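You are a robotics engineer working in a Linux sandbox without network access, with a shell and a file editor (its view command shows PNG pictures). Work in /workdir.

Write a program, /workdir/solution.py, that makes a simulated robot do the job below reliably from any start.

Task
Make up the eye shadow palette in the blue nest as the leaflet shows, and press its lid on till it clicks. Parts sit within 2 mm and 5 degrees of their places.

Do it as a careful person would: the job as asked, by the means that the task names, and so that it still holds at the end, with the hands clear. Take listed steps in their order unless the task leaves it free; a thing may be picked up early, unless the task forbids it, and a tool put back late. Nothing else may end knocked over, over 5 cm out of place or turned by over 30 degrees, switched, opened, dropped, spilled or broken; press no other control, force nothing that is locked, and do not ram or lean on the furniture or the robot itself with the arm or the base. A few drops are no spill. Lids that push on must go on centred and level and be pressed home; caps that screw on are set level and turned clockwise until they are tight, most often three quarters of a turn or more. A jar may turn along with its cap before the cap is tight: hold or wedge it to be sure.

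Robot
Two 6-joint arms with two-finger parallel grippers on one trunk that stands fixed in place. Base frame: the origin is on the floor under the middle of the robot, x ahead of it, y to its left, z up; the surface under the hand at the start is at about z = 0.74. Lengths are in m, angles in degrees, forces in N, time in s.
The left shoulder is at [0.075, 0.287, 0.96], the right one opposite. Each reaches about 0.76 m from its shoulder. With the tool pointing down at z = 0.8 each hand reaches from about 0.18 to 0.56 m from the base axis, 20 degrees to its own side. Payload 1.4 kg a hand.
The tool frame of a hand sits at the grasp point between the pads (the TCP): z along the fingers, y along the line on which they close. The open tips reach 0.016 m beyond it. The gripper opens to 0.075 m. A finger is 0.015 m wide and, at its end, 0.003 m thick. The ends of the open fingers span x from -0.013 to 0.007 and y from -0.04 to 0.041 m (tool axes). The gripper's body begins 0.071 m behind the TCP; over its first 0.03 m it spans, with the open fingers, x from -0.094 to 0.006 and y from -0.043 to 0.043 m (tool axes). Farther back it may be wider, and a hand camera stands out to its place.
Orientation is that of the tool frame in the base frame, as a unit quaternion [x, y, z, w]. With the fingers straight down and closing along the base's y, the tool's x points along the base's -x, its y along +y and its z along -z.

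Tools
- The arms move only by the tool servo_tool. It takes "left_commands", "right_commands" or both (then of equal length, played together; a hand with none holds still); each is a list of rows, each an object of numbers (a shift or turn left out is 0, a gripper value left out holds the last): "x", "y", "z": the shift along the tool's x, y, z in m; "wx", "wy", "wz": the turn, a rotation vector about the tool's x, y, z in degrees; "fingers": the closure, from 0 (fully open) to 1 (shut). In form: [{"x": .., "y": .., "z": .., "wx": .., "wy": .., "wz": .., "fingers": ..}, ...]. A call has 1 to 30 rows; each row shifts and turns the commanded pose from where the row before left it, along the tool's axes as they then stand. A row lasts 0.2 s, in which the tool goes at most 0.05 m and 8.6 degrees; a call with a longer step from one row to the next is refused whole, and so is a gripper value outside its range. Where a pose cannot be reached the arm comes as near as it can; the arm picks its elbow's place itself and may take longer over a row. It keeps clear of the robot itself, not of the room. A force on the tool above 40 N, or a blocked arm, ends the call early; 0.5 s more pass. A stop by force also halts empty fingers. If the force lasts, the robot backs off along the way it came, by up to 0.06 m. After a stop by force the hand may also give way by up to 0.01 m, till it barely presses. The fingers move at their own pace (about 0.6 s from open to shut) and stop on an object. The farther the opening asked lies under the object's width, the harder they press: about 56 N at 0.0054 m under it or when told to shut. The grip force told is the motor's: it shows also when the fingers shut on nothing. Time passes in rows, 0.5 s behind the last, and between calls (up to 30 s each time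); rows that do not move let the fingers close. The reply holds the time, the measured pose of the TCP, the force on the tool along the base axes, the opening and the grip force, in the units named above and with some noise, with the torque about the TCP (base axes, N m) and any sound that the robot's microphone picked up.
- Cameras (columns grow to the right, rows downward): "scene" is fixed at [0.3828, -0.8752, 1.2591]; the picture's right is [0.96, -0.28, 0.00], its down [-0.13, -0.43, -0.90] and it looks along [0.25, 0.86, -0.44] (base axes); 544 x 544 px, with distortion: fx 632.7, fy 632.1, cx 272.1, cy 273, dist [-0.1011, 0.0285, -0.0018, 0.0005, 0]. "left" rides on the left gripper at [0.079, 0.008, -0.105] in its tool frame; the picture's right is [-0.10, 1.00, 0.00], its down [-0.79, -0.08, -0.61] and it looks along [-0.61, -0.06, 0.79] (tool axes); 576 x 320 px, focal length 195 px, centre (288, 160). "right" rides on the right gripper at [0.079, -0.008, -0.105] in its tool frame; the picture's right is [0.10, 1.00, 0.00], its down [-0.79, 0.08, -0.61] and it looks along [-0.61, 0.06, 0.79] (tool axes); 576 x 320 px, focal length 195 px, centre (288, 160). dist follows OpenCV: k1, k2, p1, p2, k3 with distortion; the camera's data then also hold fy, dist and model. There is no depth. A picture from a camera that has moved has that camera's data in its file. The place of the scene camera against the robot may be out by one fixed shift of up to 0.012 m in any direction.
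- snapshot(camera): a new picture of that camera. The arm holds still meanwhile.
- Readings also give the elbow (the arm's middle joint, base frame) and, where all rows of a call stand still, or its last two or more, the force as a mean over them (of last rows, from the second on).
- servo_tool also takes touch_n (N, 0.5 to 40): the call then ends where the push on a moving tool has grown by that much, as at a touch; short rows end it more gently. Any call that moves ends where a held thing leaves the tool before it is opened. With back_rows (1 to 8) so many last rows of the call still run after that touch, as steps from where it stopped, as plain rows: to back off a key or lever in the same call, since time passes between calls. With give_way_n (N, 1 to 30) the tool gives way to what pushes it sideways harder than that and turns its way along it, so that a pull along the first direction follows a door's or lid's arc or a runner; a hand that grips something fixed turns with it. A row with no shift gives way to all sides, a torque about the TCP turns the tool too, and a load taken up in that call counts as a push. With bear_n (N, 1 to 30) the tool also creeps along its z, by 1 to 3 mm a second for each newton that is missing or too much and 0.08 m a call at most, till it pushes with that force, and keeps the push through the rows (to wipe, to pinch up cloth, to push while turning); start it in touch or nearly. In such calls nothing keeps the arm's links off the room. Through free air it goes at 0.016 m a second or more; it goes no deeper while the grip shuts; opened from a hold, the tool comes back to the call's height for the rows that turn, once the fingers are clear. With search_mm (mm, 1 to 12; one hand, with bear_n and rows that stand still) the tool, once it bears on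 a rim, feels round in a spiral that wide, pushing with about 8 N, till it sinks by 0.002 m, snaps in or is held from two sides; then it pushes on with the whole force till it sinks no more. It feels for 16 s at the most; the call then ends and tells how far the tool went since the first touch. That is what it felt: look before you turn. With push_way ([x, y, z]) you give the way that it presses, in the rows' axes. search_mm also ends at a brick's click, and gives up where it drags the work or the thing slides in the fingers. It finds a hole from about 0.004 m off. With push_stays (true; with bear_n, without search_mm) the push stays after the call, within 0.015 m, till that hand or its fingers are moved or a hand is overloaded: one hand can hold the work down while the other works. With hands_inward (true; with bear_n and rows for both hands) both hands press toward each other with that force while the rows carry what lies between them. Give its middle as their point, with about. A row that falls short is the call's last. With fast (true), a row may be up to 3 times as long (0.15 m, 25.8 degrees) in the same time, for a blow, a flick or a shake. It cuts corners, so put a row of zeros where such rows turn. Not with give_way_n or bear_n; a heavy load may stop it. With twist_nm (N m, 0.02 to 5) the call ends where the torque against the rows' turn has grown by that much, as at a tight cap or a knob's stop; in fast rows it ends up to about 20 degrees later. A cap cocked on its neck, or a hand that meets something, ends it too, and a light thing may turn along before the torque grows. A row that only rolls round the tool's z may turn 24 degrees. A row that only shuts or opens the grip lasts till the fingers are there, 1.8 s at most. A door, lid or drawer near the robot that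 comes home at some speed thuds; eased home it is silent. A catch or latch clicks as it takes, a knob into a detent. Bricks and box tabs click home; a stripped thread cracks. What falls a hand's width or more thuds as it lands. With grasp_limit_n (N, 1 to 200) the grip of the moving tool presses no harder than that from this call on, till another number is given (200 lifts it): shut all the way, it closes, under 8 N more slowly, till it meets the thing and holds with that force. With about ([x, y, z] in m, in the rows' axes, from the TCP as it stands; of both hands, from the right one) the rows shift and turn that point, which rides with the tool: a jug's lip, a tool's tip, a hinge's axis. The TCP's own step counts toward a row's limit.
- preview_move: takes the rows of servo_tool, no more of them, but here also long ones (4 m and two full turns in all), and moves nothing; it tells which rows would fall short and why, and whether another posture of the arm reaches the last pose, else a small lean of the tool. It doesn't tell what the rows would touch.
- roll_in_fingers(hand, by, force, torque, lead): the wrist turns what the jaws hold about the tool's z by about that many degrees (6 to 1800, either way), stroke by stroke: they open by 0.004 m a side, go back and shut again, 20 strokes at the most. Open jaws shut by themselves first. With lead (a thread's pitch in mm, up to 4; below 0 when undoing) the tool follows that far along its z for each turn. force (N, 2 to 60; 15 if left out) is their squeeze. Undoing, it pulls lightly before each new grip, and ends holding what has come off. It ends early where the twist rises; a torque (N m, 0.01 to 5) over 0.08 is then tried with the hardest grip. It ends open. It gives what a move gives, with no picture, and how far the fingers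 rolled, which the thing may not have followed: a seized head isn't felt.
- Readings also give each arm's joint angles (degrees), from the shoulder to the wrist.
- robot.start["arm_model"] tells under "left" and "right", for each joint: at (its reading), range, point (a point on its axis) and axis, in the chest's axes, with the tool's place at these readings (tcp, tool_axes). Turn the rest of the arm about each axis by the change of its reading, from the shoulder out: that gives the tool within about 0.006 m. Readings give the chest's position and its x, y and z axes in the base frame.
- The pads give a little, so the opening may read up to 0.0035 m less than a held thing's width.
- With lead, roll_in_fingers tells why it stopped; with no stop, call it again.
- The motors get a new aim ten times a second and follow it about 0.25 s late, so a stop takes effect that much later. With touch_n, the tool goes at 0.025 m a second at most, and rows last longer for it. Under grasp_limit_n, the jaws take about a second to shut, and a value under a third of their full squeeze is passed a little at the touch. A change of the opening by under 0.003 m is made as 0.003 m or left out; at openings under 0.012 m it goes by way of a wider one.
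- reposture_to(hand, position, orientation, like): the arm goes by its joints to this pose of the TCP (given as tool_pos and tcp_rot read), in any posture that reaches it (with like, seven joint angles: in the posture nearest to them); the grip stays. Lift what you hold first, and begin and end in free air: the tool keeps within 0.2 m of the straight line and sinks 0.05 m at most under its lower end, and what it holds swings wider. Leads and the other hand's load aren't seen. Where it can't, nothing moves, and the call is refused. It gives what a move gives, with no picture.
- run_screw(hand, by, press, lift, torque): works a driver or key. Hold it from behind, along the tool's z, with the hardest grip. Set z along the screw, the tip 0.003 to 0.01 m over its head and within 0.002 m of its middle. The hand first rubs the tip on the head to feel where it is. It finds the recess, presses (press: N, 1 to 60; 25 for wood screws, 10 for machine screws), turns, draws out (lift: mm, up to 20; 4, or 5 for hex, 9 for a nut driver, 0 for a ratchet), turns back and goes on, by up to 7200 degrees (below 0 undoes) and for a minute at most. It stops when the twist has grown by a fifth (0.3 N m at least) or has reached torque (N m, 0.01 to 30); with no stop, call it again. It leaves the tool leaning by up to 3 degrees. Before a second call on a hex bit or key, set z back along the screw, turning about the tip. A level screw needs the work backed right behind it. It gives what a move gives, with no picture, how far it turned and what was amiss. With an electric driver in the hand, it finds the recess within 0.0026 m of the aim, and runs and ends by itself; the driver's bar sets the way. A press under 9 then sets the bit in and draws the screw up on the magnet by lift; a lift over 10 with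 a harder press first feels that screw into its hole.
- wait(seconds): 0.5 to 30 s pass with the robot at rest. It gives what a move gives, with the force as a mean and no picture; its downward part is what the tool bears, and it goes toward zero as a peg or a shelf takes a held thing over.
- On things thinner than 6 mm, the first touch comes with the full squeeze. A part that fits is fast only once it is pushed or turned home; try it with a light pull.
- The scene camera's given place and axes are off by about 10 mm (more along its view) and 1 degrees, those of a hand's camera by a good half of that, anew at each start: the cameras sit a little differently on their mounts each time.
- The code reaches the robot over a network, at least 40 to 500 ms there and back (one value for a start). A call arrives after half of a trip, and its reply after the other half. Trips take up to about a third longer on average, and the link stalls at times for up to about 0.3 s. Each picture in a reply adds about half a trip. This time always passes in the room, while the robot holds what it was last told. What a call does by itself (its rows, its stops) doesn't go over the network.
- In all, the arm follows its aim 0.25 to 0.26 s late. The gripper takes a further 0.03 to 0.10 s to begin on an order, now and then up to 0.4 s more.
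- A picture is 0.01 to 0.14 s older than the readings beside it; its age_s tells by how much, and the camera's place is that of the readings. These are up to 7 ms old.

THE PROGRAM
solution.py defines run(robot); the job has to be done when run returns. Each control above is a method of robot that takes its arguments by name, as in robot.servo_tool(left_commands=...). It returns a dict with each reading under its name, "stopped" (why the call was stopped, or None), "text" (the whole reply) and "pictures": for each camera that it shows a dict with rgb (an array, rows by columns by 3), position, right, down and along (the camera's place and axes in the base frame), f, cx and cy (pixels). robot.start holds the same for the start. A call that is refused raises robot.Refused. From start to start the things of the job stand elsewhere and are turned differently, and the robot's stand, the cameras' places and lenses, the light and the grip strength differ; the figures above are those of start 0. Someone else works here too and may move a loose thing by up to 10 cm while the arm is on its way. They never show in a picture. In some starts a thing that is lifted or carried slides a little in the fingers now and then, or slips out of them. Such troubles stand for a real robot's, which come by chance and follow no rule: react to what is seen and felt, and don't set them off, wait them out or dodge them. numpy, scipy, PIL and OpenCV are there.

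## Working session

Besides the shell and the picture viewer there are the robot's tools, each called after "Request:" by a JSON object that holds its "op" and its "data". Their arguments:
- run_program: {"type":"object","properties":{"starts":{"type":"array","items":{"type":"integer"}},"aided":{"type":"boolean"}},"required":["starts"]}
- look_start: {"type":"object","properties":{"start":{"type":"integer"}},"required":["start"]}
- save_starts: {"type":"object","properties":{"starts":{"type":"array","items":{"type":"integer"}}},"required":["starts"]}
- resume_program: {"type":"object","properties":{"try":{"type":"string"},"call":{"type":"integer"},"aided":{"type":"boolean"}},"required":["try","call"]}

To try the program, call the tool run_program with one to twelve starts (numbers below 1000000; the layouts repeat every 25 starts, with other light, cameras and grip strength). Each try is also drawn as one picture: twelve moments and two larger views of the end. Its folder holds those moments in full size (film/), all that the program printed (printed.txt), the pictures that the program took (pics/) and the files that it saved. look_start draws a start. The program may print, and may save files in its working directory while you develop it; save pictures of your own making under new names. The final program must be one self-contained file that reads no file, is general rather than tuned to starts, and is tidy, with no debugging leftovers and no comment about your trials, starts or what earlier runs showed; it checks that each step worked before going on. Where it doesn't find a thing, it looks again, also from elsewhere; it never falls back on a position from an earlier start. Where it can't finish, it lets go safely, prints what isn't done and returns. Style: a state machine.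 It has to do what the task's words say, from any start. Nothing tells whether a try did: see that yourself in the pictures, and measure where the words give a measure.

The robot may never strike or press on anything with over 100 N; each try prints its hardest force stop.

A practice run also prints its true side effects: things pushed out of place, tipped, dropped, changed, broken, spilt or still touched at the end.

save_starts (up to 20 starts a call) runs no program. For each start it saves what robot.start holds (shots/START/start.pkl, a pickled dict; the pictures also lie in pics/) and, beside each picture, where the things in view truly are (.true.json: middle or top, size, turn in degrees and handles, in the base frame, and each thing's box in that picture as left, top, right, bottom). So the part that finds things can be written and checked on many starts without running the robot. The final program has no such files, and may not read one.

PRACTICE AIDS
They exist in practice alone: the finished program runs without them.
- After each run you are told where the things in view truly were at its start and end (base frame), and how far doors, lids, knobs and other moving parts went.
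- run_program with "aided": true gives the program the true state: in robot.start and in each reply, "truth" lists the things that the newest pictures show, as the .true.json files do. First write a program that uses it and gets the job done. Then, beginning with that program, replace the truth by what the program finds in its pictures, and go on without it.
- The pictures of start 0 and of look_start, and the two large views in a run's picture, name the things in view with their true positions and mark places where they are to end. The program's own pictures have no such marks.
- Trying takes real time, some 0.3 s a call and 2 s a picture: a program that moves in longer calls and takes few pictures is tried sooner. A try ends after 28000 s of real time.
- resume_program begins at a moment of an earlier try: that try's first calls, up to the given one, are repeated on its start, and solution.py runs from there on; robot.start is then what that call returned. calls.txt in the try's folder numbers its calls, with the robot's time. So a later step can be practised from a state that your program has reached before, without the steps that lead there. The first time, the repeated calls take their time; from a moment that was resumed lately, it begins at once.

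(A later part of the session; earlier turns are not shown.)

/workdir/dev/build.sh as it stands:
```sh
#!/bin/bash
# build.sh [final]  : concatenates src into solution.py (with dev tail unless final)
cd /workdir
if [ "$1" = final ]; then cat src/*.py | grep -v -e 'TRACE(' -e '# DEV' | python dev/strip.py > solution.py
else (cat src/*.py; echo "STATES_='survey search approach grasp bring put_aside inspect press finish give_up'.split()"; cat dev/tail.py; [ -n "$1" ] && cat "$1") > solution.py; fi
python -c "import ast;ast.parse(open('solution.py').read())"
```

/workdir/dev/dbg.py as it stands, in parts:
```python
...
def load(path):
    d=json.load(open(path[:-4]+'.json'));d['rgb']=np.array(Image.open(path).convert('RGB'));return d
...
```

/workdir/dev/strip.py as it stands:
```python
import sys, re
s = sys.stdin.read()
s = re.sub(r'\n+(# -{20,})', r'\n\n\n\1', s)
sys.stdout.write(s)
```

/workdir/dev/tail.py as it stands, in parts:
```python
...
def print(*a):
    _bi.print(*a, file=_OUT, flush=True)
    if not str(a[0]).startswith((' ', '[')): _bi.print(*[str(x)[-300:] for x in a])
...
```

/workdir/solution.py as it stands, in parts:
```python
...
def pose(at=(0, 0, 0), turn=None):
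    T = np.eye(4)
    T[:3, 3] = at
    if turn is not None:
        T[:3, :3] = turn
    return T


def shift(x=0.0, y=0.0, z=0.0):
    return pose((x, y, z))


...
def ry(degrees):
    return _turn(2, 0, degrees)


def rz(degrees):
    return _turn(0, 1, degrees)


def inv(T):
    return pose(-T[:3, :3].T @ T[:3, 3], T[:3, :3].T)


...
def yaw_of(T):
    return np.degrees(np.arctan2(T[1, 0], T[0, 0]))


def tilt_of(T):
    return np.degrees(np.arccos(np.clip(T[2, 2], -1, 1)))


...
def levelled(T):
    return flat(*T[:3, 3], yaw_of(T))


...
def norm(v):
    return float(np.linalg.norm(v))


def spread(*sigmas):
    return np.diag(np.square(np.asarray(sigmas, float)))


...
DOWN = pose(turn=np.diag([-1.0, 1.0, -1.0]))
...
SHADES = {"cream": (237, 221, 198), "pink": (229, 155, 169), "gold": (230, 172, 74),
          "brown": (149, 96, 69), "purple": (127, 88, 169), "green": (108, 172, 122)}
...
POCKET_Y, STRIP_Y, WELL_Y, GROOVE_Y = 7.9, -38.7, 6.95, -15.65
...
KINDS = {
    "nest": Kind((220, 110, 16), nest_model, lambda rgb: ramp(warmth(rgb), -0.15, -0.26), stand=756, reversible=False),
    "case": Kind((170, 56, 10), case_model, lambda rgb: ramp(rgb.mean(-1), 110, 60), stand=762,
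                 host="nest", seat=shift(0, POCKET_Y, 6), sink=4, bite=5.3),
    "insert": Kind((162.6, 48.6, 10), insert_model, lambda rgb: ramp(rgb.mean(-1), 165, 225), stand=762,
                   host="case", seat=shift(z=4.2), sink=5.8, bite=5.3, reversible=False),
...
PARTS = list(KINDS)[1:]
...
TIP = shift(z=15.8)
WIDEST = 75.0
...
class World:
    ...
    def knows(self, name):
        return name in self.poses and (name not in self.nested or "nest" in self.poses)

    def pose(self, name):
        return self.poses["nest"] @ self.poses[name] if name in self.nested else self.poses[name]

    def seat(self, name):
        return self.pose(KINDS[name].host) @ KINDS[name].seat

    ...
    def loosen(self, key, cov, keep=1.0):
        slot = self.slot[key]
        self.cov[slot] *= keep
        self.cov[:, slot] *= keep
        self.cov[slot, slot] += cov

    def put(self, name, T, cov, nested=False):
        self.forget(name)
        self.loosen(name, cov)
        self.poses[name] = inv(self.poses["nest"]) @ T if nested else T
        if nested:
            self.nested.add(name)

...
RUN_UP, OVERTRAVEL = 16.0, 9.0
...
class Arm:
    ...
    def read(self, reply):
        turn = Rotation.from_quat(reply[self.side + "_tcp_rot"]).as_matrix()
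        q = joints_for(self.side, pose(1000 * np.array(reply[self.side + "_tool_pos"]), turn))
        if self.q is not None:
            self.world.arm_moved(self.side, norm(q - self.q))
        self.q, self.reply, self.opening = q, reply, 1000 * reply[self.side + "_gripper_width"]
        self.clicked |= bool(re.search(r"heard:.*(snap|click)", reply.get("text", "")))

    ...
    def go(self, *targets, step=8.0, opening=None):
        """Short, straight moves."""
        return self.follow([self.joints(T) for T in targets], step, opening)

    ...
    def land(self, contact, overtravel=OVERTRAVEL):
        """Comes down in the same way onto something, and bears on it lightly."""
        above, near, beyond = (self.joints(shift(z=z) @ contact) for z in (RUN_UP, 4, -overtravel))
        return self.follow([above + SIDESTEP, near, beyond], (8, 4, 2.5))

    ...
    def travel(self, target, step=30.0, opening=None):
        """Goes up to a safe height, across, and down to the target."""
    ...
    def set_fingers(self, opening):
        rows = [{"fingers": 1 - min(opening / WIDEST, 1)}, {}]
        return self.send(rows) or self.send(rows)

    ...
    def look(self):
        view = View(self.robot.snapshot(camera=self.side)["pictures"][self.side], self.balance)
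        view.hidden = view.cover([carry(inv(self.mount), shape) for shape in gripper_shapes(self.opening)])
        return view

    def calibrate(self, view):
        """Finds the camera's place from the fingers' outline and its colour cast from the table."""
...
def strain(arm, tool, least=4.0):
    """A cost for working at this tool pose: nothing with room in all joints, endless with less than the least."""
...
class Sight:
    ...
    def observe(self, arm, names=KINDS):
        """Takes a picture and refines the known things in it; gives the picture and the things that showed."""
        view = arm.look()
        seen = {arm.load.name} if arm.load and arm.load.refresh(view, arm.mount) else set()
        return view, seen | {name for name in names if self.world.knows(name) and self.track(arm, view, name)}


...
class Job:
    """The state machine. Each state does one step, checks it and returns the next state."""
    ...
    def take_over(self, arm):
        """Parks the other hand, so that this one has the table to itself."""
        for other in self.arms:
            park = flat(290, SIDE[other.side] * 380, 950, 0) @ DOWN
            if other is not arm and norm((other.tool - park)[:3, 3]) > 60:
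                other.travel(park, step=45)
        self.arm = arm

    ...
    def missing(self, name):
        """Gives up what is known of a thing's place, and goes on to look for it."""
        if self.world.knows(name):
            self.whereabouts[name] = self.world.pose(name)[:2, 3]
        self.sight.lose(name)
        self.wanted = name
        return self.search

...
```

```bash
cd /workdir && sed -n 640,1179p solution.py
```

```text
    def loosen(self, key, cov, keep=1.0):
        slot = self.slot[key]
        self.cov[slot] *= keep
        self.cov[:, slot] *= keep
        self.cov[slot, slot] += cov

    def put(self, name, T, cov, nested=False):
        self.forget(name)
        self.loosen(name, cov)
        self.poses[name] = inv(self.poses["nest"]) @ T if nested else T
        if nested:
            self.nested.add(name)

    def forget(self, name):
        self.loosen(name, 0, keep=0)
        self.poses.pop(name, None)
        self.nested.discard(name)

    def arm_moved(self, side, degrees):
        keep = np.exp(-degrees / 60)
        self.errors[side, "tool"] *= keep
        self.loosen((side, "tool"), (1 - keep ** 2) * POSTURE_ERROR + min(degrees, 1) * SLACK, keep)

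    def sensitivity(self, side, q, name):
        """How the thing's pose, as that hand sees it, changes with the filter's state."""
        H = np.zeros((6, len(self.cov)))
        H[:, self.slot[name]] = np.eye(6)
        if name in self.nested:
            H[:, self.slot["nest"]] = transfer(self.poses[name])
        by_tool = -transfer(inv(self.tool(side, q)) @ self.pose(name))
        H[:, self.slot[side, "tool"]] = by_tool
        H[:, self.slot[side, "joints"]] = by_tool @ jacobian(side, q + self.errors[side, "joints"])
        return H

    def update(self, H, information, pull):
        gain = self.cov @ H.T @ np.linalg.inv(np.eye(6) + information @ H @ self.cov @ H.T)
        change = gain @ pull
        self.cov -= gain @ information @ H @ self.cov
        self.cov = (self.cov + self.cov.T) / 2
        for key in self.errors:
            self.errors[key] += change[self.slot[key]]
        for name in self.poses:
            self.poses[name] = self.poses[name] @ from_vector(change[self.slot[name]])

    def pin(self, name, T, cov):
        """Takes it as known that the thing lies at T, within the spread cov."""
        H = np.zeros((6, len(self.cov)))
        H[:, self.slot[name]] = np.eye(6)
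        information = np.linalg.inv(cov)
        self.update(H, information, information @ gap(self.pose(name), T))

    def off_seat(self, name, T):
        """A pose of the part in the frame of its seat, whichever way round it may go in."""
        ways = (inv(self.seat(name)) @ T @ rz(turn) for turn in KINDS[name].turns)
        return min(ways, key=lambda off: abs(yaw_of(off)))


# ---------------------------------------------------------------- moving an arm

SIDESTEP = np.array([0.3, 0, 0, 0, 0.6, 0.6])
RUN_UP, OVERTRAVEL = 16.0, 9.0
TRAVEL_HEIGHT = 797.0
ROW_UNITS = {"x": 0.001, "y": 0.001, "z": 0.001, "wx": 1.0, "wy": 1.0, "wz": 1.0}


class Stuck(Exception):
    """The job cannot go on."""


class Arm:
    """Moves one hand to true poses, and takes its pictures."""

    def __init__(self, robot, world, side):
        self.robot, self.world, self.side = robot, world, side
        self.mount, self.balance = MOUNTS[side], np.ones(3)
        self.q = self.reply = self.opening = self.load = None
        self.calibrated = self.clicked = False
        self.read(robot.start)
        self.anchor()

    @property
    def tool(self):
        return self.world.tool(self.side, self.q)

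    @property
    def aim(self):
        """The pose last asked for."""
        return self.world.tool(self.side, self.command - self.lag)

    @property
    def camera(self):
        return self.tool @ self.mount

    def lowest_tip(self, tool):
        return carry(tool @ TIP, rectangle(11.5, self.opening + 3, x=-0.7))[:, 2].min()

    def is_at(self, target, slack):
        """Whether the fingertips are where this pose has them, within slack (along their width, across it, up)."""
        wanted, reached = target @ TIP, self.tool @ TIP
        return bool((np.abs([*gap(wanted, reached)[:2], reached[2, 3] - wanted[2, 3]]) < slack).all())

    def read(self, reply):
        turn = Rotation.from_quat(reply[self.side + "_tcp_rot"]).as_matrix()
        q = joints_for(self.side, pose(1000 * np.array(reply[self.side + "_tool_pos"]), turn))
        if self.q is not None:
            self.world.arm_moved(self.side, norm(q - self.q))
        self.q, self.reply, self.opening = q, reply, 1000 * reply[self.side + "_gripper_width"]
        self.clicked |= bool(re.search(r"heard:.*(snap|click)", reply.get("text", "")))

    def anchor(self):
        """Takes the commanded pose to be where the arm stands."""
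        self.command, self.lag, self.descents = self.q, np.zeros(6), 0

    def send(self, rows, **options):
        """Plays rows; tells whether all of them ran."""
        for k in range(0, len(rows), 30):
            self.read(self.robot.servo_tool(**{self.side + "_commands": rows[k:k + 30]}, **options))
            if self.reply["stopped"] or "out of reach" in self.reply["text"]:
                self.anchor()
                return False
        return True

    def rows_to(self, q, step):
        """The rows that take the commanded pose to these joint angles, plus the arm's lag."""
        command = np.clip(np.clip(q, JOINT_LOW, JOINT_HIGH) + self.lag, JOINT_LOW - 1, JOINT_HIGH + 1)
        for count in itertools.count(1):
            poses = [forward(self.side, c) for c in np.linspace(self.command, command, count + 1)]
            moves = [gap(A, B) for A, B in zip(poses, poses[1:])]
            if all(norm(move[:3]) <= step and norm(move[3:]) <= 7.5 for move in moves):
                break
        self.command = command
        return [{key: float(value * unit) for (key, unit), value in zip(ROW_UNITS.items(), move)} for move in moves]

    def follow(self, path, step=30.0, opening=None):
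        """Goes through joint angles, at so many mm a row, and comes to rest."""
        rows = [row for q, size in zip(path, np.broadcast_to(step, len(path))) for row in self.rows_to(q, size)]
        if opening is not None:
            rows[0]["fingers"] = 1 - min(opening / WIDEST, 1)
        return self.send(rows + [{}, {}])

    def joints(self, target):
        return self.world.joints(self.side, target)

    def go(self, *targets, step=8.0, opening=None):
        """Short, straight moves."""
        return self.follow([self.joints(T) for T in targets], step, opening)

    def lower(self, target):
        """Comes down to a pose in free air with every joint turning the same way each time, and learns the lag."""
        goal = np.clip(self.joints(target), JOINT_LOW, JOINT_HIGH)
        above, near = (self.joints(shift(z=z) @ target) for z in (RUN_UP, 6))
        if self.follow([above + SIDESTEP, near, goal], (8, 4, 3)):
            self.descents = self.descents + 1 if self.is_at(target, 5) else 1
            self.lag = self.command - goal + max(0.9 / self.descents, 0.4) * np.clip(goal - self.q, -4, 4)

    def land(self, contact, overtravel=OVERTRAVEL):
        """Comes down in the same way onto something, and bears on it lightly."""
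        above, near, beyond = (self.joints(shift(z=z) @ contact) for z in (RUN_UP, 4, -overtravel))
        return self.follow([above + SIDESTEP, near, beyond], (8, 4, 2.5))

    def lift(self, start, height):
        """Rises straight up from a pose, and at last also a little inward, where the arm has reach to spare."""
        inward = (shoulder(self.side) - start[:3, 3])[:2]
        end = shift(*6 * inward / norm(inward), height) @ start
        return self.go(shift(z=height / 2) @ start, end) or self.go(end)

    def press_till_click(self):
        """Presses along the fingers, harder until there is a click, and draws back."""
        for force in (14, 22, 30, 30):
            if self.clicked or not self.send([{}] * 14, bear_n=force):
                break
        pressed = self.tool[2, 3]
        for _ in range(5):
            if self.tool[2, 3] < pressed + 20:
                self.send([{"z": -0.005}] * 6 + [{}, {}])
        self.anchor()

    def travel(self, target, step=30.0, opening=None):
        """Goes up to a safe height, across, and down to the target."""
        def raised(T):
            return shift(z=max(0.0, TRAVEL_HEIGHT - (T @ TIP)[2, 3])) @ T

        move, self.descents = gap(self.tool, target), 0
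        if norm((target - self.tool)[:2, 3]) < 15 and norm(move[3:]) < 8:
            return self.go(target, step=15, opening=opening)
        stops = raised(self.tool), raised(target), target
        up, over, end = (np.clip(self.joints(T), JOINT_LOW, JOINT_HIGH) for T in stops)
        path = [up, up] if norm(up - self.q) > 0.3 else []
        path += sweep(self.side, up, over) + ([over, end] if norm(end - over) > 0.3 else [])
        return self.follow(path, step, opening)

    def set_fingers(self, opening):
        rows = [{"fingers": 1 - min(opening / WIDEST, 1)}, {}]
        return self.send(rows) or self.send(rows)

    def grips(self, span):
        """Whether the shut fingers are held apart by something of about this width."""
        self.read(self.robot.wait(seconds=0.5))
        return span - 3 < self.opening < span + 3 and self.reply[self.side + "_grasp_force"] > 4

    def look(self):
        view = View(self.robot.snapshot(camera=self.side)["pictures"][self.side], self.balance)
        view.hidden = view.cover([carry(inv(self.mount), shape) for shape in gripper_shapes(self.opening)])
        return view

    def calibrate(self, view):
        """Finds the camera's place from the fingers' outline and its colour cast from the table."""
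        guess = inv(MOUNTS[self.side])
        cov = moved_spread(spread(4, 4, 7, 0.4, 0.4, 0.4), guess)
        found = fit(view, fingers_model(self.opening), guess, cov, 0 * view.hidden)
        if not found.good(0.8, 60):
            return False
        self.mount = inv(found.T)
        colours, shown = from_above(view, self.camera, TABLE, view.hidden)
        plain = colours[shown & (np.abs(warmth(colours)) < 0.15)]
        table = np.median(plain[plain.sum(1) >= np.median(plain.sum(1))], axis=0)
        self.balance, self.calibrated = self.balance * 195 / table, True
        return True


# ---------------------------------------------------------------- finding things on the table

CELL = 2.0
AREA_X, AREA_Y = np.arange(170, 700, CELL), np.arange(-540, 560, CELL)
LEFTMOST = 490.0  # beyond this come the table's edge and the furniture beside it


def from_above(view, camera, z, mask):
    """The picture laid out on the level z over the working area, and which cells it shows."""
    points = carry(inv(camera), np.stack(np.broadcast_arrays(AREA_X[:, None], AREA_Y[None, :], z), -1))
    uv = view.project(points)
    near = (points[..., 2] > 40) & (np.linalg.norm(points, axis=-1) < max(2.0 * (camera[2, 3] - z), 300))
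    return view.colours(uv), view.shows(uv, mask) & near


def stencil(name, yaw, length, width, middle):
    """Weights that sum a likeness over a part of the thing's shape, less that over its surroundings."""
    reach = int((np.hypot(length, width) / 2 + abs(middle)) / CELL) + 6
    x, y = CELL * np.mgrid[-reach:reach + 1, -reach:reach + 1]
    c, s = np.cos(np.radians(yaw)), np.sin(np.radians(yaw))
    beyond = np.maximum(np.abs(c * x + s * y - middle) - length / 2, np.abs(c * y - s * x) - width / 2)
    if name == "lid":
        inside, outside = np.abs(beyond + 2) < 4, (beyond < -9) | ((beyond > 5) & (beyond < 10))
    else:
        rim = 4 if name == "case" else 0
        inside, outside = (beyond <= 0) * (1 + rim * (beyond > -7)), (beyond > 2) & (beyond < 9)
    return (inside / inside.sum() - outside / outside.sum()).astype(np.float32)


def candidates(view, camera, name, mask, count=3):
    """Scores and poses (base frame) of the places that look like the thing, the likeliest first."""
    kind = KINDS[name]
    colours, shown = from_above(view, camera, kind.stand, mask)
    marks = APPLICATOR_MARKS if name == "applicator" else [(kind.likeness, kind.length, kind.width, 0)]
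    yaws, scores = np.arange(0, 180, 10.0 if kind.small else 5.0), 1.0
    for likeness, *shape in marks:
        like = (likeness(colours) * shown).astype(np.float32)
        sums = [cv2.filter2D(like, -1, stencil(name, yaw, *shape), borderType=cv2.BORDER_CONSTANT) for yaw in yaws]
        scores = np.minimum(scores, sums)
    best, places = scores.max(0) * (AREA_Y < LEFTMOST), []
    while len(places) < count and best.max() > 0.1:
        i, j = np.unravel_index(best.argmax(), best.shape)
        places.append((float(best[i, j]), flat(AREA_X[i], AREA_Y[j], kind.stand, yaws[scores[:, i, j].argmax()])))
        best[max(i - 15, 0):i + 16, max(j - 15, 0):j + 16] = 0
    return places


def colour_at(view, T, points):
    return np.median(view.colours(view.project(carry(T, points))[None])[0], axis=0)


def shade_of(colour):
    shade = max(SHADES, key=lambda shade: likeness_to(shade)(colour))
    return shade if likeness_to(shade)(colour) > 0.02 else None


def has_colours(view, T, name, mask):
    """Whether a pan, the applicator or the nest's colour strip shows its own colours at this pose."""
    if name in SHADES:
        return shade_of(colour_at(view, T, np.vstack([rectangle(12, 15), rectangle(5, 6)]))) == name
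    if name == "applicator":
        tips = [colour_at(view, T, rectangle(6, 2, x, z=-1)) for x in (-36, 36)]
        return all(0.07 < warmth(tip) < 0.3 and tip.mean() > 120 for tip in tips)
    if name == "nest":
        swatches = {shade: rectangle(10, 6, x, STRIP_Y) for shade, x in COLUMNS.items()}
        matches = [shade_of(colour_at(view.expecting(SHADES[shade]), T, points)) == shade
                   for shade, points in swatches.items() if view.shows(view.project(carry(T, points)), mask).all()]
        return 2 * sum(matches) >= len(matches)
    return True


def best_fit(view, name, guess, cov, mask):
    """Fits a thing; one with a row of like marks is also tried one mark farther to each side."""
    slips = (0, -26, 26) if name in ("nest", "insert") and cov[0, 0] > 5 ** 2 else (0,)
    fits = [fit(view, KINDS[name].model, guess, cov, mask, shift(slip)) for slip in slips]
    return max(fits, key=lambda found: found.share * found.count)


def in_frame(view, T, name):
    corners = carry(T, KINDS[name].corners[:4])
    return bool(view.shows(view.project(corners), 0 * view.hidden, -4).all())


def leaning(view, camera, name, mask, place):
    """The pose near this place that fits best if the thing leans on something with one of its edges."""
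    kind = KINDS[name]
    tilts = [tilt(np.degrees(np.arcsin(rise / extent))) for tilt, extent in ((rx, kind.width), (ry, kind.length))
             for rise in (-16, -7, 7, 16) if extent > 20]
    turns = range(0, 180, 45) if kind.small else (0,) if len(kind.turns) > 1 else (0, 180)
    cov = spread(2, 2, 1, 10, 10, 12) if kind.small else spread(6, 3, 1, 4, 4, 3)
    guesses = (inv(camera) @ place @ rz(turn) @ tilt for turn in turns for tilt in tilts)
    fits = (fit(view, kind.model, guess, cov + along_ray(guess, 7), mask) for guess in guesses)
    best = max(fits, key=lambda found: found.share - np.sort(slopes_of(camera @ found.T)) @ (1 / 60, 1 / 400))
    return camera @ best.T


def confirm(view, camera, name, mask, place):
    """The guesses and fits by which the picture shows the whole thing near this place."""
    kind = KINDS[name]
    for turn in (0, 90) if kind.small else (0,) if len(kind.turns) > 1 else (0, 180):
        guess = inv(camera) @ place @ rz(turn)
        cov = spread(2, 2, 1, 3, 3, 8) if kind.small else spread(7, 3, 1, 3, 3, 3)
        found = best_fit(view, name, guess, cov + along_ray(guess, 8 if kind.small else 12), mask)
        if found.good(0.82 if kind.small or name == "insert" else 0.72, 14 if kind.small else 30):
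            whole = len(Trace(view, kind.model, found.T, 0 * mask).uv)
            if found.count > 0.5 * whole and in_frame(view, found.T, name) and has_colours(view, found.T, name, mask):
                yield guess, found


# ---------------------------------------------------------------- choosing grips and viewpoints


def strain(arm, tool, least=4.0):
    """A cost for working at this tool pose: nothing with room in all joints, endless with less than the least."""
    room = trunk_gap(tool) / 2
    for up in (25, 0):
        if room >= least:
            room = min(room, leeway(arm.joints(shift(z=up) @ tool)))
    return np.inf if room < least else max(0.0, 18 - room) ** 2 / 10


Grip = collections.namedtuple("Grip", "cost tool span cant")


def make_grip(kind, heading, lean, cant, back):
    """A way to hold a part: what speaks against it, and the tool's pose in the part's frame.

    The tool leans about the line on which the fingers close and cants across it. A long part is
    held somewhat back from its middle, so that the hand's camera sees both of its ends.
    """
    across = heading % 180 == 0
    span = kind.width if across else kind.length
    depth = max(kind.bite, 3.2 + span / 2 * abs(np.sin(np.radians(cant)))) - 5.5 * abs(np.sin(np.radians(lean)))
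    tool = rz(heading) @ shift(-back, 0, -depth) @ DOWN @ rx(cant) @ ry(-lean) @ inv(TIP)
    cost = lean ** 2 / 50 + abs(cant) * 2 + cant ** 2 / 4 + 3 * (not across) + max(back - 14, 0) / 3
    return Grip(cost, tool, span, cant)


@functools.lru_cache(None)
def grips_for(name):
    kind = KINDS[name]
    headings = (0, 90, 180, 270) if kind.small else (0, 180)
    steepest = 18 if name == "lid" else 6 if kind.length > 100 else 0
    backs = (14, 22, 30) if kind.length > 100 else (0,)
    grips = itertools.product(headings, (0, -8, 8, 16, 22, 28, 34), range(-steepest, steepest + 1, 2), backs)
    return [make_grip(kind, *grip) for grip in grips]


Plan = collections.namedtuple("Plan", "cost arm grip goal")
NO_PLAN = Plan(np.inf, None, None, None)


def by_cost(plans):
    return sorted((plan for plan in plans if plan.cost < np.inf), key=lambda plan: plan.cost)


def holds(arms, name, poses):
    """The ways in which the part can be held at one of these poses, the cheapest first."""
    ways = itertools.product(arms, grips_for(name), poses)
    return by_cost(Plan(grip.cost + strain(arm, T @ grip.tool), arm, grip, T) for arm, grip, T in ways)


def best_carry(picks, goals, limit=np.inf):
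    """The cheapest of the picks whose grip also reaches one of the goals."""
    best = NO_PLAN
    for pick, goal in itertools.product(picks, goals):
        if pick.cost >= min(best.cost, limit):
            break
        cost = pick.cost + strain(pick.arm, goal @ pick.grip.tool)
        if cost < best.cost:
            best = pick._replace(cost=cost, goal=goal)
    return best


def best_detour(picks, placings, spots):
    """The cheapest way to carry a part by way of one of the spots, where it is taken anew; best far from the trunk."""
    best = NO_PLAN
    for spot in spots if picks and placings else ():
        first = best_carry(picks[:30], [spot], best.cost - placings[0].cost)
        second = best_carry(placings[:30], [spot], best.cost - first.cost) if first.arm else NO_PLAN
        cost = first.cost + second.cost + max(376 - spot[0, 3], 0) / 16
        if cost < best.cost:
            best = first._replace(cost=cost)
    return best


def vantage(arm, points, nearest, anew=False):
    """The cost and the tool pose for seeing the points clear of the fingers and their load; anew, from another side."""
    best, heading = (np.inf, None), yaw_of(arm.tool @ DOWN)
    aim = np.array([0.55, -0.33, 0.77] if arm.load and not arm.load.kind.small else [0, -0.37, 0.93])
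    distances = nearest * np.array([1, 1.25, 1.55])
    for distance, turn, lean in itertools.product(distances, range(-180, 180, 20), (0, -12, 12, 24, 36)):
        tool = rz(heading + turn) @ DOWN @ ry(-lean)
        tool[:3, 3] = points.mean(0) - carry(tool @ arm.mount, distance * aim)
        if max(abs(tool[1, 3]), abs((tool @ arm.mount)[1, 3])) > 440 or (tool @ TIP)[2, 3] < TRAVEL_HEIGHT:
            continue
        x, y, z = carry(inv(tool @ arm.mount), points).T
        outside = np.maximum(np.abs(y / z + 0.45) - 0.32, 0) + np.maximum(np.abs(x / z) - 1.3, 0)
        turning = max(0, 120 - abs(turn)) / 3 if anew else turn ** 2 / 3000
        cost = strain(arm, tool) + 25 * outside.sum() + 18 * distance / nearest + turning + lean ** 2 / 100
        if cost < best[0]:
            best = (cost, tool)
    return best


# ---------------------------------------------------------------- keeping track of things by sight

NEW_GRIP = spread(2.5, 0.3, 0.2, 0.7, 1.0, 1.0)
SAME_GRIP = spread(2.0, 0.15, 0.2, 0.4, 0.7, 0.25)


class Load:
    """A part in the fingers, with its pose T in the tool's frame."""

    def __init__(self, name, T):
        self.name, self.kind = name, KINDS[name]
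        self.T = self.prior = T
        self.doubt = NEW_GRIP

    def agrees(self, found):
        """A pan shows two edges between the fingers, of which one may be lost against what lies behind it."""
        return found.good(0.45 if self.kind.small else 0.6, 7)

    def sighting(self, view, mount, doubt):
        """The fit of the part in the picture, and the pose that follows from it within this doubt."""
        guess, cov = inv(mount) @ self.prior, moved_spread(doubt, rz(90 * (abs(self.T[1, 0]) > 0.7)))
        found = fit(view, self.kind.model, guess, 2 * cov + spread(*[0.5] * 6) + along_ray(guess, 4 * self.kind.small))
        if not self.agrees(found):
            return found, self.T
        information, pull = evidence(self.kind, found)
        return found, self.prior @ from_vector(np.linalg.solve(np.linalg.inv(cov) + information, pull))

    def refresh(self, view, mount):
        """Refines the pose from the hand's picture; tells whether the part shows in the fingers."""
        view = view.expecting(COLOURS.get(self.name))
        doubt = self.doubt if self.kind.thin else NEW_GRIP + spread(0, 0.5, 1, 3, 1, 0)
        found, self.T = self.sighting(view, mount, doubt)
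        if found.share < 0.75:
            slipped, T = self.sighting(view, mount, spread(3, 0.5, 4, 3, self.kind.length / 20, 2))
            if slipped.good(max(0.7, found.share + (0.45 if self.kind.thin else 0.25)), 7):
                found, self.T, self.prior = slipped, T, T
        if self.doubt is NEW_GRIP or not self.kind.thin:
            self.prior, self.doubt = self.T, SAME_GRIP
        return self.agrees(found)

    def move_along_ray(self, tool, mount, drop):
        """Shifts the pose along the camera's line of sight, by as much as lowers it by drop."""
        ray = self.T[:3, 3] - mount[:3, 3]
        self.T = self.prior = shift(*ray * drop / -(tool[2, :3] @ ray)) @ self.T


class Sight:
    """Feeds the hands' pictures into the world's filter."""

    def __init__(self, world):
        self.world, self.levelled = world, set()

    def mask_for(self, arm, view, name, through_lid=True):
        """What hides the thing from this hand, or could be taken for it."""
        world, eye = self.world, inv(arm.camera)
        top = world.pose(name)[2, 3] if world.knows(name) else np.inf
        opaque = PARTS[:-1] if through_lid else PARTS
        higher = [other for other in opaque if world.knows(other) and world.pose(other)[2, 3] > top + 2]
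        shapes = [carry(eye @ world.pose(other), KINDS[other].corners) for other in higher]
        if name in SHADES and world.knows("nest"):
            shapes.append(carry(eye @ world.pose("nest"), rectangle(44, 32, COLUMNS[name], STRIP_Y)))
        if arm.load and arm.load.name in opaque:
            shapes.append(carry(inv(arm.mount) @ arm.load.T, arm.load.kind.corners))
        return view.cover([shape for shape in shapes if shape[:, 2].min() > 10], 1)

    def track(self, arm, view, name, least=0.0):
        """Refines a known thing's pose from the picture; tells whether it showed there."""
        world, kind = self.world, KINDS[name]
        guess = inv(arm.camera) @ world.pose(name)
        if guess[2, 3] < 30 or norm(guess[:3, 3]) > 380:
            return False
        view, H = view.expecting(COLOURS.get(name)), world.sensitivity(arm.side, arm.q, name)
        cov = 2 * H @ world.cov @ H.T + spread(0.7, 0.7, 0.7, 0.4, 0.4, 0.5) + along_ray(guess, 4 * kind.small)
        found = best_fit(view, name, guess, cov, self.mask_for(arm, view, name))
        if not found.good(max(least, 0.55 if kind.small else 0.65), 10 if kind.length < 100 else 30):
            return False
        if name == "nest" and not has_colours(view, found.T, name, self.mask_for(arm, view, name, through_lid=False)):
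            return False
        world.update(H, *evidence(kind, found))
        self.settle(name)
        return True

    def catch_up(self, arm, view, name):
        """Looks round about for a thing that did not show where it was expected; only a clear fit counts."""
        self.world.loosen(name, spread(7, 7, 0, 0, 0, 2))
        return self.track(arm, view, name, least=0.92)

    def settle(self, name):
        """Once a thing's height is well known, pins it to the stand or the floor that it evidently lies on."""
        world, kind = self.world, KINDS[name]
        T, sigmas = world.pose(name), np.sqrt(np.diag(world.spread_of(name)))
        unclear = sigmas[2] > 2.6 or tilt_of(T) > min(1 + 3 * norm(sigmas[3:5]), 5)
        if unclear or name in self.levelled or name in world.nested:
            return
        if name != "nest" and (not world.knows("nest") or world.over_nest(name, T)):
            return
        for z, sigma in ((kind.stand, 0.2), (TABLE + 1.5 + kind.height, 1.5)):
            if abs(T[2, 3] - z) < 4.5:
                world.pin(name, flat(T[0, 3], T[1, 3], z, yaw_of(T)), spread(100, 100, sigma, 0.1, 0.1, 100))
                self.levelled.add(name)
                return

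    def felt_floor(self, arm, name):
        """Takes it as known that the fingertips rest on the floor beside the thing, if that can be."""
        world, kind = self.world, KINDS[name]
        above = world.pose(name)[2, 3] - arm.lowest_tip(arm.tool)
        error = min((kind.stand - TRAY_FLOOR - above, kind.height - above), key=abs)
        if abs(error) > 6:
            return False
        information = np.diag([0, 0, 0.15 ** -2, 0, 0, 0])
        world.update(world.sensitivity(arm.side, arm.q, name), information, information @ (0, 0, error, 0, 0, 0))
        return True

    def lose(self, name):
        self.world.forget(name)
```

```bash
cd /workdir && cat > dev/stack.py <<'E'
import sys,glob,pickle,numpy as np,collections
exec(open('/workdir/solution.py').read())
np.set_printoptions(precision=1,suppress=True,linewidth=200)
def nominal(n):
    k=KINDS[n]; return np.eye(4) if n=='nest' else nominal(k.host)@k.seat
for d in sorted(sum((glob.glob('runs/%s_start*'%r) for r in sys.argv[1:]),[])):
    L=pickle.load(open(d+'/log.pkl','rb'))
    out={}
    for tag,sel in (('first',lambda s:s.split()[-1]=='cream'),('pre',lambda s:s=='inspect applicator'),('lid',lambda s:s in('inspect lid','press None'))):
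        acc=collections.defaultdict(list)
        for p in L:
            if not sel(p['state']): continue
            F={f[0]:f for f in p['fits'] if f[4]>0.7}
            if 'nest' not in F: continue
            N=F['nest'][3]; eye=inv(N)[:3,3]
            for n,f in F.items():
                if n=='nest' or n not in KINDS: continue
                at=(inv(N)@f[3])[:3,3]; nom=nominal(n)[:3,3]
                at=eye+(at-eye)*(nom[2]-eye[2])/(at[2]-eye[2])
                if norm(at-nom)<5: acc[n].append((at-nom)[:2])
        out[tag]={n:np.median(v,0) for n,v in acc.items()}
    s=d[5:]
    for tag in out:
        o=out[tag]
        s+=' | %s '%tag+' '.join('%s%s'%(n[0],o[n]) for n in ('case','insert','applicator','lid') if n in o)
        pans=[norm(o[n]) for n in SHADES if n in o]
        if pans and tag!='first': s+=' pmax %.1f'%max(pans)
    print(s)
E
python dev/stack.py 045 046 047
```

```text
045_start77 | first c[0.2 0.3] i[-0.2  0.2] | pre c[0.4 0.2] i[0.5 0.4] a[-0.8  0.1] pmax 2.1 | lid i[-0.4  0.9] l[0.1 1. ] pmax 1.7
045_start78 | first c[-0.  -0.8] i[-0.7 -0.4] | pre c[ 0.7 -0.6] i[ 0.9 -0.5] a[ 0.4 -0. ] pmax 1.1 | lid i[ 0.1 -0.2] l[ 0.9 -0.7] pmax 0.7
045_start86 | first c[-1.   0.7] i[-1.3  1. ] | pre c[ 0.8 -0.5] i[1.  0.1] a[ 1.6 -0.8] pmax 1.7 | lid c[-2.9 -1. ] i[-0.5  0.1] a[ 1.5 -0.8] l[-0.9  0.5] pmax 0.8
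045_start90 | first c[ 0.4 -0. ] i[ 0.6 -0.1] | pre c[ 0.3 -0.2] i[ 0.3 -0.2] a[-2.2 -0.4] pmax 1.2 | lid c[-1.1 -0.3] i[0.6 0.4] l[0.1 0.5] pmax 1.6
045_start91 | first c[-0.5 -0.5] i[-1.2 -0.8] | pre c[-0.2  0.4] i[-0.1  0.5] pmax 0.9 | lid i[-0.4  0.6] l[-0.6 -0.1] pmax 0.9
045_start92 | first c[-0.3  0. ] i[0.1 0.5] | pre c[-0.1  0.9] i[-0.4  0.7] a[-1.3  0.2] pmax 1.6 | lid i[-0.8  0.8] l[0.  0.2] pmax 1.9
045_start93 | first c[-0.4 -0. ] i[-0.4  0.1] | pre c[-0.4  0.2] i[-0.1  0.7] a[-0.7  0.2] pmax 1.0 | lid c[-1.1  0.5] i[-1.5  0.7] l[-0.3  0.5] pmax 0.9
045_start98 | first c[-0.5  0.6] i[-0.2  1. ] | pre c[ 0.6 -0.5] i[ 0.8 -0.7] a[ 0.4 -0.8] pmax 1.8 | lid c[-1.4 -1. ] i[ 0.8 -0.6] l[ 1.7 -0.7] pmax 1.6
046_start100 | first c[-0.3 -0.3] i[-0.4  0.3] | pre c[0.8 0.2] i[1.  0.9] a[1.4 0.7] pmax 2.1 | lid c[-0.2  0.7] i[-0.9  1.1] a[0.1 1.9] l[1.3 0.7] pmax 2.2
046_start101 | first c[ 0.4 -0.1] i[-0.3  0.2] a[-0.9  0.3] | pre i[-0.1  0.2] a[-0.1  0. ] pmax 0.8 | lid i[ 0.1 -0.4] l[ 0.9 -0.2] pmax 1.2
046_start104 | first c[-0.8  0.1] i[-1.4  0.7] | pre c[0.3 0.3] i[0.9 0.2] a[0.1 0.7] pmax 1.6 | lid i[1.4 0.2] l[-0.2  0.8] pmax 2.2
046_start105 | first c[-0.1  0.2] i[ 0.6 -0.8] | pre c[-0.6 -0.1] i[-0.5  0.2] a[ 0.8 -0.2] pmax 1.0 | lid i[-0.8  1. ] l[-0.   0.5] pmax 1.6
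046_start106 | first c[0.3 0.3] i[0.7 0.1] | pre c[-0.2  0.1] i[-0.5  0.2] a[-0.4 -0.2] pmax 1.5 | lid l[1.7 0.6] pmax 1.4
046_start107 | first c[ 0.3 -0.4] i[-0.7 -1.1] | pre c[-0.6 -0.5] i[-0.8 -1.1] a[-0.1 -2. ] pmax 2.0 | lid i[-0.8 -2.1] l[-0.3 -0.2] pmax 2.2
046_start108 | first c[-1.1  0.7] i[-0.6  1.1] | pre c[-0.8 -0.5] i[-0.  -0.8] a[ 0.1 -0.8] pmax 1.3 | lid i[-0.3 -0.7] l[-1.3 -0.1] pmax 1.4
046_start109 | first c[-0.3  0.6] i[-0.7  0.5] | pre c[-0.7  0.6] i[-0.2  1.2] a[0.3 1.4] pmax 2.0 | lid c[-1.1  0.1] i[-0.6  1. ] a[2.1 1.3] l[ 0.6 -0. ] pmax 2.6
046_start110 | first c[-0.4 -0.8] i[ 0.2 -0.9] | pre c[-0.1 -0.2] i[-1.2 -0.6] a[-1.7  0.1] pmax 2.3 | lid i[-0.1 -0.8] l[ 1.8 -0.2] pmax 1.5
046_start112 | first c[-0.7  0.5] i[-1.3  1.6] | pre c[-0.8 -0.4] i[-1.  -0.4] a[-1.1 -0.3] pmax 1.8 | lid c[-0.2  0.7] i[-0.9  1.1] a[-1.4  1.5] l[1.  0.6] pmax 1.8
046_start113 | first c[-0.9  0.8] i[-0.8  1. ] | pre c[-0.7 -0.1] i[-0.1  0.1] a[-1.4  0.1] pmax 1.6 | lid c[-0.6  0.9] i[-0. -0.] l[-0.4  0.3] pmax 1.1
046_start114 | first c[-0.8  0. ] i[-0.8  0.2] | pre c[ 0.3 -0.3] i[-0.2 -0.4] a[-1.6 -1. ] pmax 1.3 | lid i[-0.6  0.1] l[ 0.3 -0.2] pmax 1.9
047_start119 | first c[-0.3 -0.3] i[-0.9 -0.4] | pre c[-0.6  0.3] i[-1.2  0.2] a[-0.   1.3] pmax 1.7 | lid i[-0.6  0.2] l[0.8 0.2] pmax 1.6
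047_start120 | first c[ 0.6 -0.3] i[-0.  -0.7] | pre c[ 0.  -0.4] i[ 0.3 -0.3] a[ 0.4 -0.7] pmax 0.8 | lid c[-0.8  1. ] i[ 0.5 -0.3] l[ 1.2 -0.5] pmax 0.9
047_start121 | first c[ 0.  -0.2] i[-1.  -0.3] | pre c[0.8 0.3] i[ 1.1 -0.1] a[ 1.2 -0.3] pmax 1.5 | lid i[ 0.5 -0.5] l[ 1.6 -0.8] pmax 1.2
047_start122 | first c[-0.  -0.5] i[ 0.5 -0.8] | pre c[ 0.6 -0.7] i[ 0.4 -0.9] a[ 1.4 -1.2] pmax 1.3 | lid i[ 0.1 -0.6] l[ 0.9 -0.8] pmax 1.1
047_start124 | first c[0.4 0.2] i[1.  0.7] | pre c[ 0.1 -0.2] i[ 0.2 -0.8] a[ 0.3 -1.6] pmax 1.6 | lid i[-0.1 -0.4] l[ 1.2 -0.8] pmax 1.3
047_start125 | first c[-1.  -0.5] i[-1.1  0.5] | pre c[0.4 0.3] i[0.8 0.1] a[ 0.2 -0. ] pmax 1.4 | lid i[0.3 1.3] l[1.1 0.2] pmax 1.7
047_start131 | first c[-0.2  0.2] i[0.2 0.1] | pre c[-0.2 -0.2] i[ 0.6 -0.1] a[1.7 0.3] pmax 0.9 | lid i[-0.  -0.2] l[1.5 0.2] pmax 0.8
047_start134 | first c[-0.4  0.7] i[-0.3  0.9] | pre c[-0.1  0.2] i[0.2 0.6] a[1.2 0.2] pmax 1.1 | lid c[0.9 0.7] i[-0.3  0.7] l[-0.3 -0.1] pmax 0.9
047_start137 | first c[-0.6  0.3] i[-0.5  0.8] | pre c[-0.7 -0.6] i[-1.2 -0.6] a[-2.7 -0.2] pmax 2.2 | lid c[-0.6  1.3] i[-1.4 -0.5] l[ 0.4 -0.8] pmax 2.3
```

```bash
cd /workdir && cp -r src dev/src_048 && cp solution.py dev/solution_048.py
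cat > dev/exp_nudge.py <<'E'

def _survey(self):
    w = self.world
    if not w.knows("nest"): return self.missing("nest")
    for name in PARTS: w.put(name, w.seat(name), spread(1, 1, .1, .1, .1, .3), nested=True)
    self.done = list(PARTS)
    return self.experiment
def _exp(self):
    world = self.world
    tools = (rz(heading) @ DOWN @ ry(-lean) @ inv(TIP) for heading in range(0, 360, 30) for lean in (0, 8, 16))
    top = levelled(world.pose("lid"))
    ways = [(strain(arm, top @ tool) + tilt_of(tool @ DOWN) ** 2 / 20 + 3 * (arm is not self.arm), arm, tool)
            for tool in tools for arm in self.arms]
    _, arm, tool = min(ways, key=lambda way: way[0])
    self.take_over(arm)
    arm.travel(shift(z=25) @ top @ tool, opening=WIDEST)
    arm.calibrated or arm.calibrate(arm.look())
    arm.set_fingers(15)
    print(' arm', arm.side, 'heading in lid', yaw_of(tool), arm.q)
    def see(tag):
        world.loosen("nest", spread(2, 2, 0, 0, 0, 1))
        for n in PARTS: world.loosen(n, spread(1, 1, 0, 0, 0, .3))
        seen = self.sight.observe(arm)[1]
        off = lambda n: world.poses[n][:2, 3] - (0, POCKET_Y)
        tip = (inv(world.pose("nest")) @ arm.tool @ TIP)[:3, 3]
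        print(' %-8s' % tag, 'lid', off("lid"), 'insert', off("insert"), 'tip', tip, 'nest', world.pose("nest")[:2, 3], 'F', arm.reply[arm.side + '_force'], sorted(n[:2] for n in seen))
        return off("lid")
    see('hover'); see('hover')
    for k, way in enumerate([(1, 0), (-1, 0), (0, 1), (0, -1), (1, 1), (-1, -1)]):
        contact = levelled(world.pose("lid")) @ tool
        arm.land(contact)
        see('landed')
        d = np.zeros(3); u = world.pose("nest")[:3, :2] @ np.array(way, float)
        for i in range(5):
            d = d + 0.8 * u
            arm.go(pose(d - (0, 0, OVERTRAVEL)) @ contact, step=2)
            see('%s %d' % (way, i + 1))
        arm.go(pose(d + (0, 0, 4)) @ contact, pose(d + (0, 0, 25)) @ contact, step=4)
        see('lifted')
    return self.finish
Job.survey, Job.experiment = _survey, _exp
E
dev/build.sh dev/exp_nudge.py; tail -2 runs/048_start204/calls.txt runs/048_start206/calls.txt
```

```text
tail: option used in invalid context -- 2
```

```bash
cd /workdir && for s in 204 206 208; do tail -n 2 runs/048_start$s/calls.txt; done; grep -c experiment solution.py
```

```text
412 790.2 s servo_tool
413 794.6 s servo_tool
507 1037.9 s servo_tool
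508 1042.3 s servo_tool
402 852.9 s servo_tool
403 858.9 s servo_tool
2
```

Request:
{"op": "resume_program", "data": {"try": "048_start204", "call": 413, "aided": true}}

```text
start 204: the program ran to its end; ended at 926 s after 96 calls; force stops 0; side effects: none; picture: runs/049_start204/film.png
truly, at the start (base frame, m): palette nest middle [0.384, -0.093, 0.748], turned -175.0 degrees; palette case middle [0.455, 0.262, 0.757], turned -75.0 degrees; palette insert middle [0.54, 0.284, 0.757], turned -75.0 degrees; eye shadow pan middle [0.607, -0.286, 0.756], turned -80.0 degrees; eye shadow pan middle [0.619, -0.353, 0.756], turned -80.0 degrees; eye shadow pan middle [0.631, -0.42, 0.756], turned -80.0 degrees; eye shadow pan middle [0.529, -0.3, 0.756], turned -80.0 degrees; eye shadow pan middle [0.54, -0.367, 0.756], turned -80.0 degrees; eye shadow pan middle [0.552, -0.434, 0.756], turned -80.0 degrees; shadow applicator middle [0.456, -0.381, 0.756], turned -80.0 degrees; palette lid middle [0.625, 0.307, 0.757], turned -75.0 degrees; yellow t-shirt middle [0.31, -0.736, 0.775], its own corners (two of the hem, then the upper outer ends) [[0.305, -0.817, 0.742], [0.287, -0.741, 0.741], [0.408, -0.72, 0.741], [0.237, -0.797, 0.743]], the middle of its top edge [0.362, -0.644, 0.742], 17% lying open; second palette tray middle [0.535, -0.368, 0.746], turned -80.0 degrees; first palette tray middle [0.54, 0.284, 0.75], turned -75.0 degrees
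truly, at the end (base frame, m): palette nest middle [0.384, -0.093, 0.748], turned -175.0 degrees; palette case middle [0.386, -0.1, 0.757], turned 5.0 degrees; palette insert middle [0.386, -0.1, 0.761], turned -176.0 degrees; eye shadow pan middle [0.374, -0.107, 0.765], turned 4.0 degrees; eye shadow pan middle [0.451, -0.101, 0.765], turned 4.0 degrees; eye shadow pan middle [0.322, -0.112, 0.765], turned 4.0 degrees; eye shadow pan middle [0.426, -0.103, 0.765], turned -176.0 degrees; eye shadow pan middle [0.348, -0.109, 0.765], turned -175.0 degrees; eye shadow pan middle [0.4, -0.105, 0.765], turned 4.0 degrees; shadow applicator middle [0.385, -0.084, 0.765], turned 5.0 degrees; palette lid middle [0.386, -0.1, 0.767], turned 5.0 degrees; second palette tray middle [0.535, -0.368, 0.746], turned -80.0 degrees; gift box middle [0.19, 0.69, 0.885], turned 0.0 degrees; first palette tray middle [0.54, 0.284, 0.75], turned -75.0 degrees; small parcel middle [0.4, 0.75, 0.9], turned 0.0 degrees; yellow t-shirt middle [0.31, -0.736, 0.775], its own corners (two of the hem, then the upper outer ends) [[0.305, -0.817, 0.742], [0.287, -0.741, 0.741], [0.408, -0.72, 0.741], [0.237, -0.797, 0.743]], the middle of its top edge [0.362, -0.644, 0.742], 17% lying open
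```

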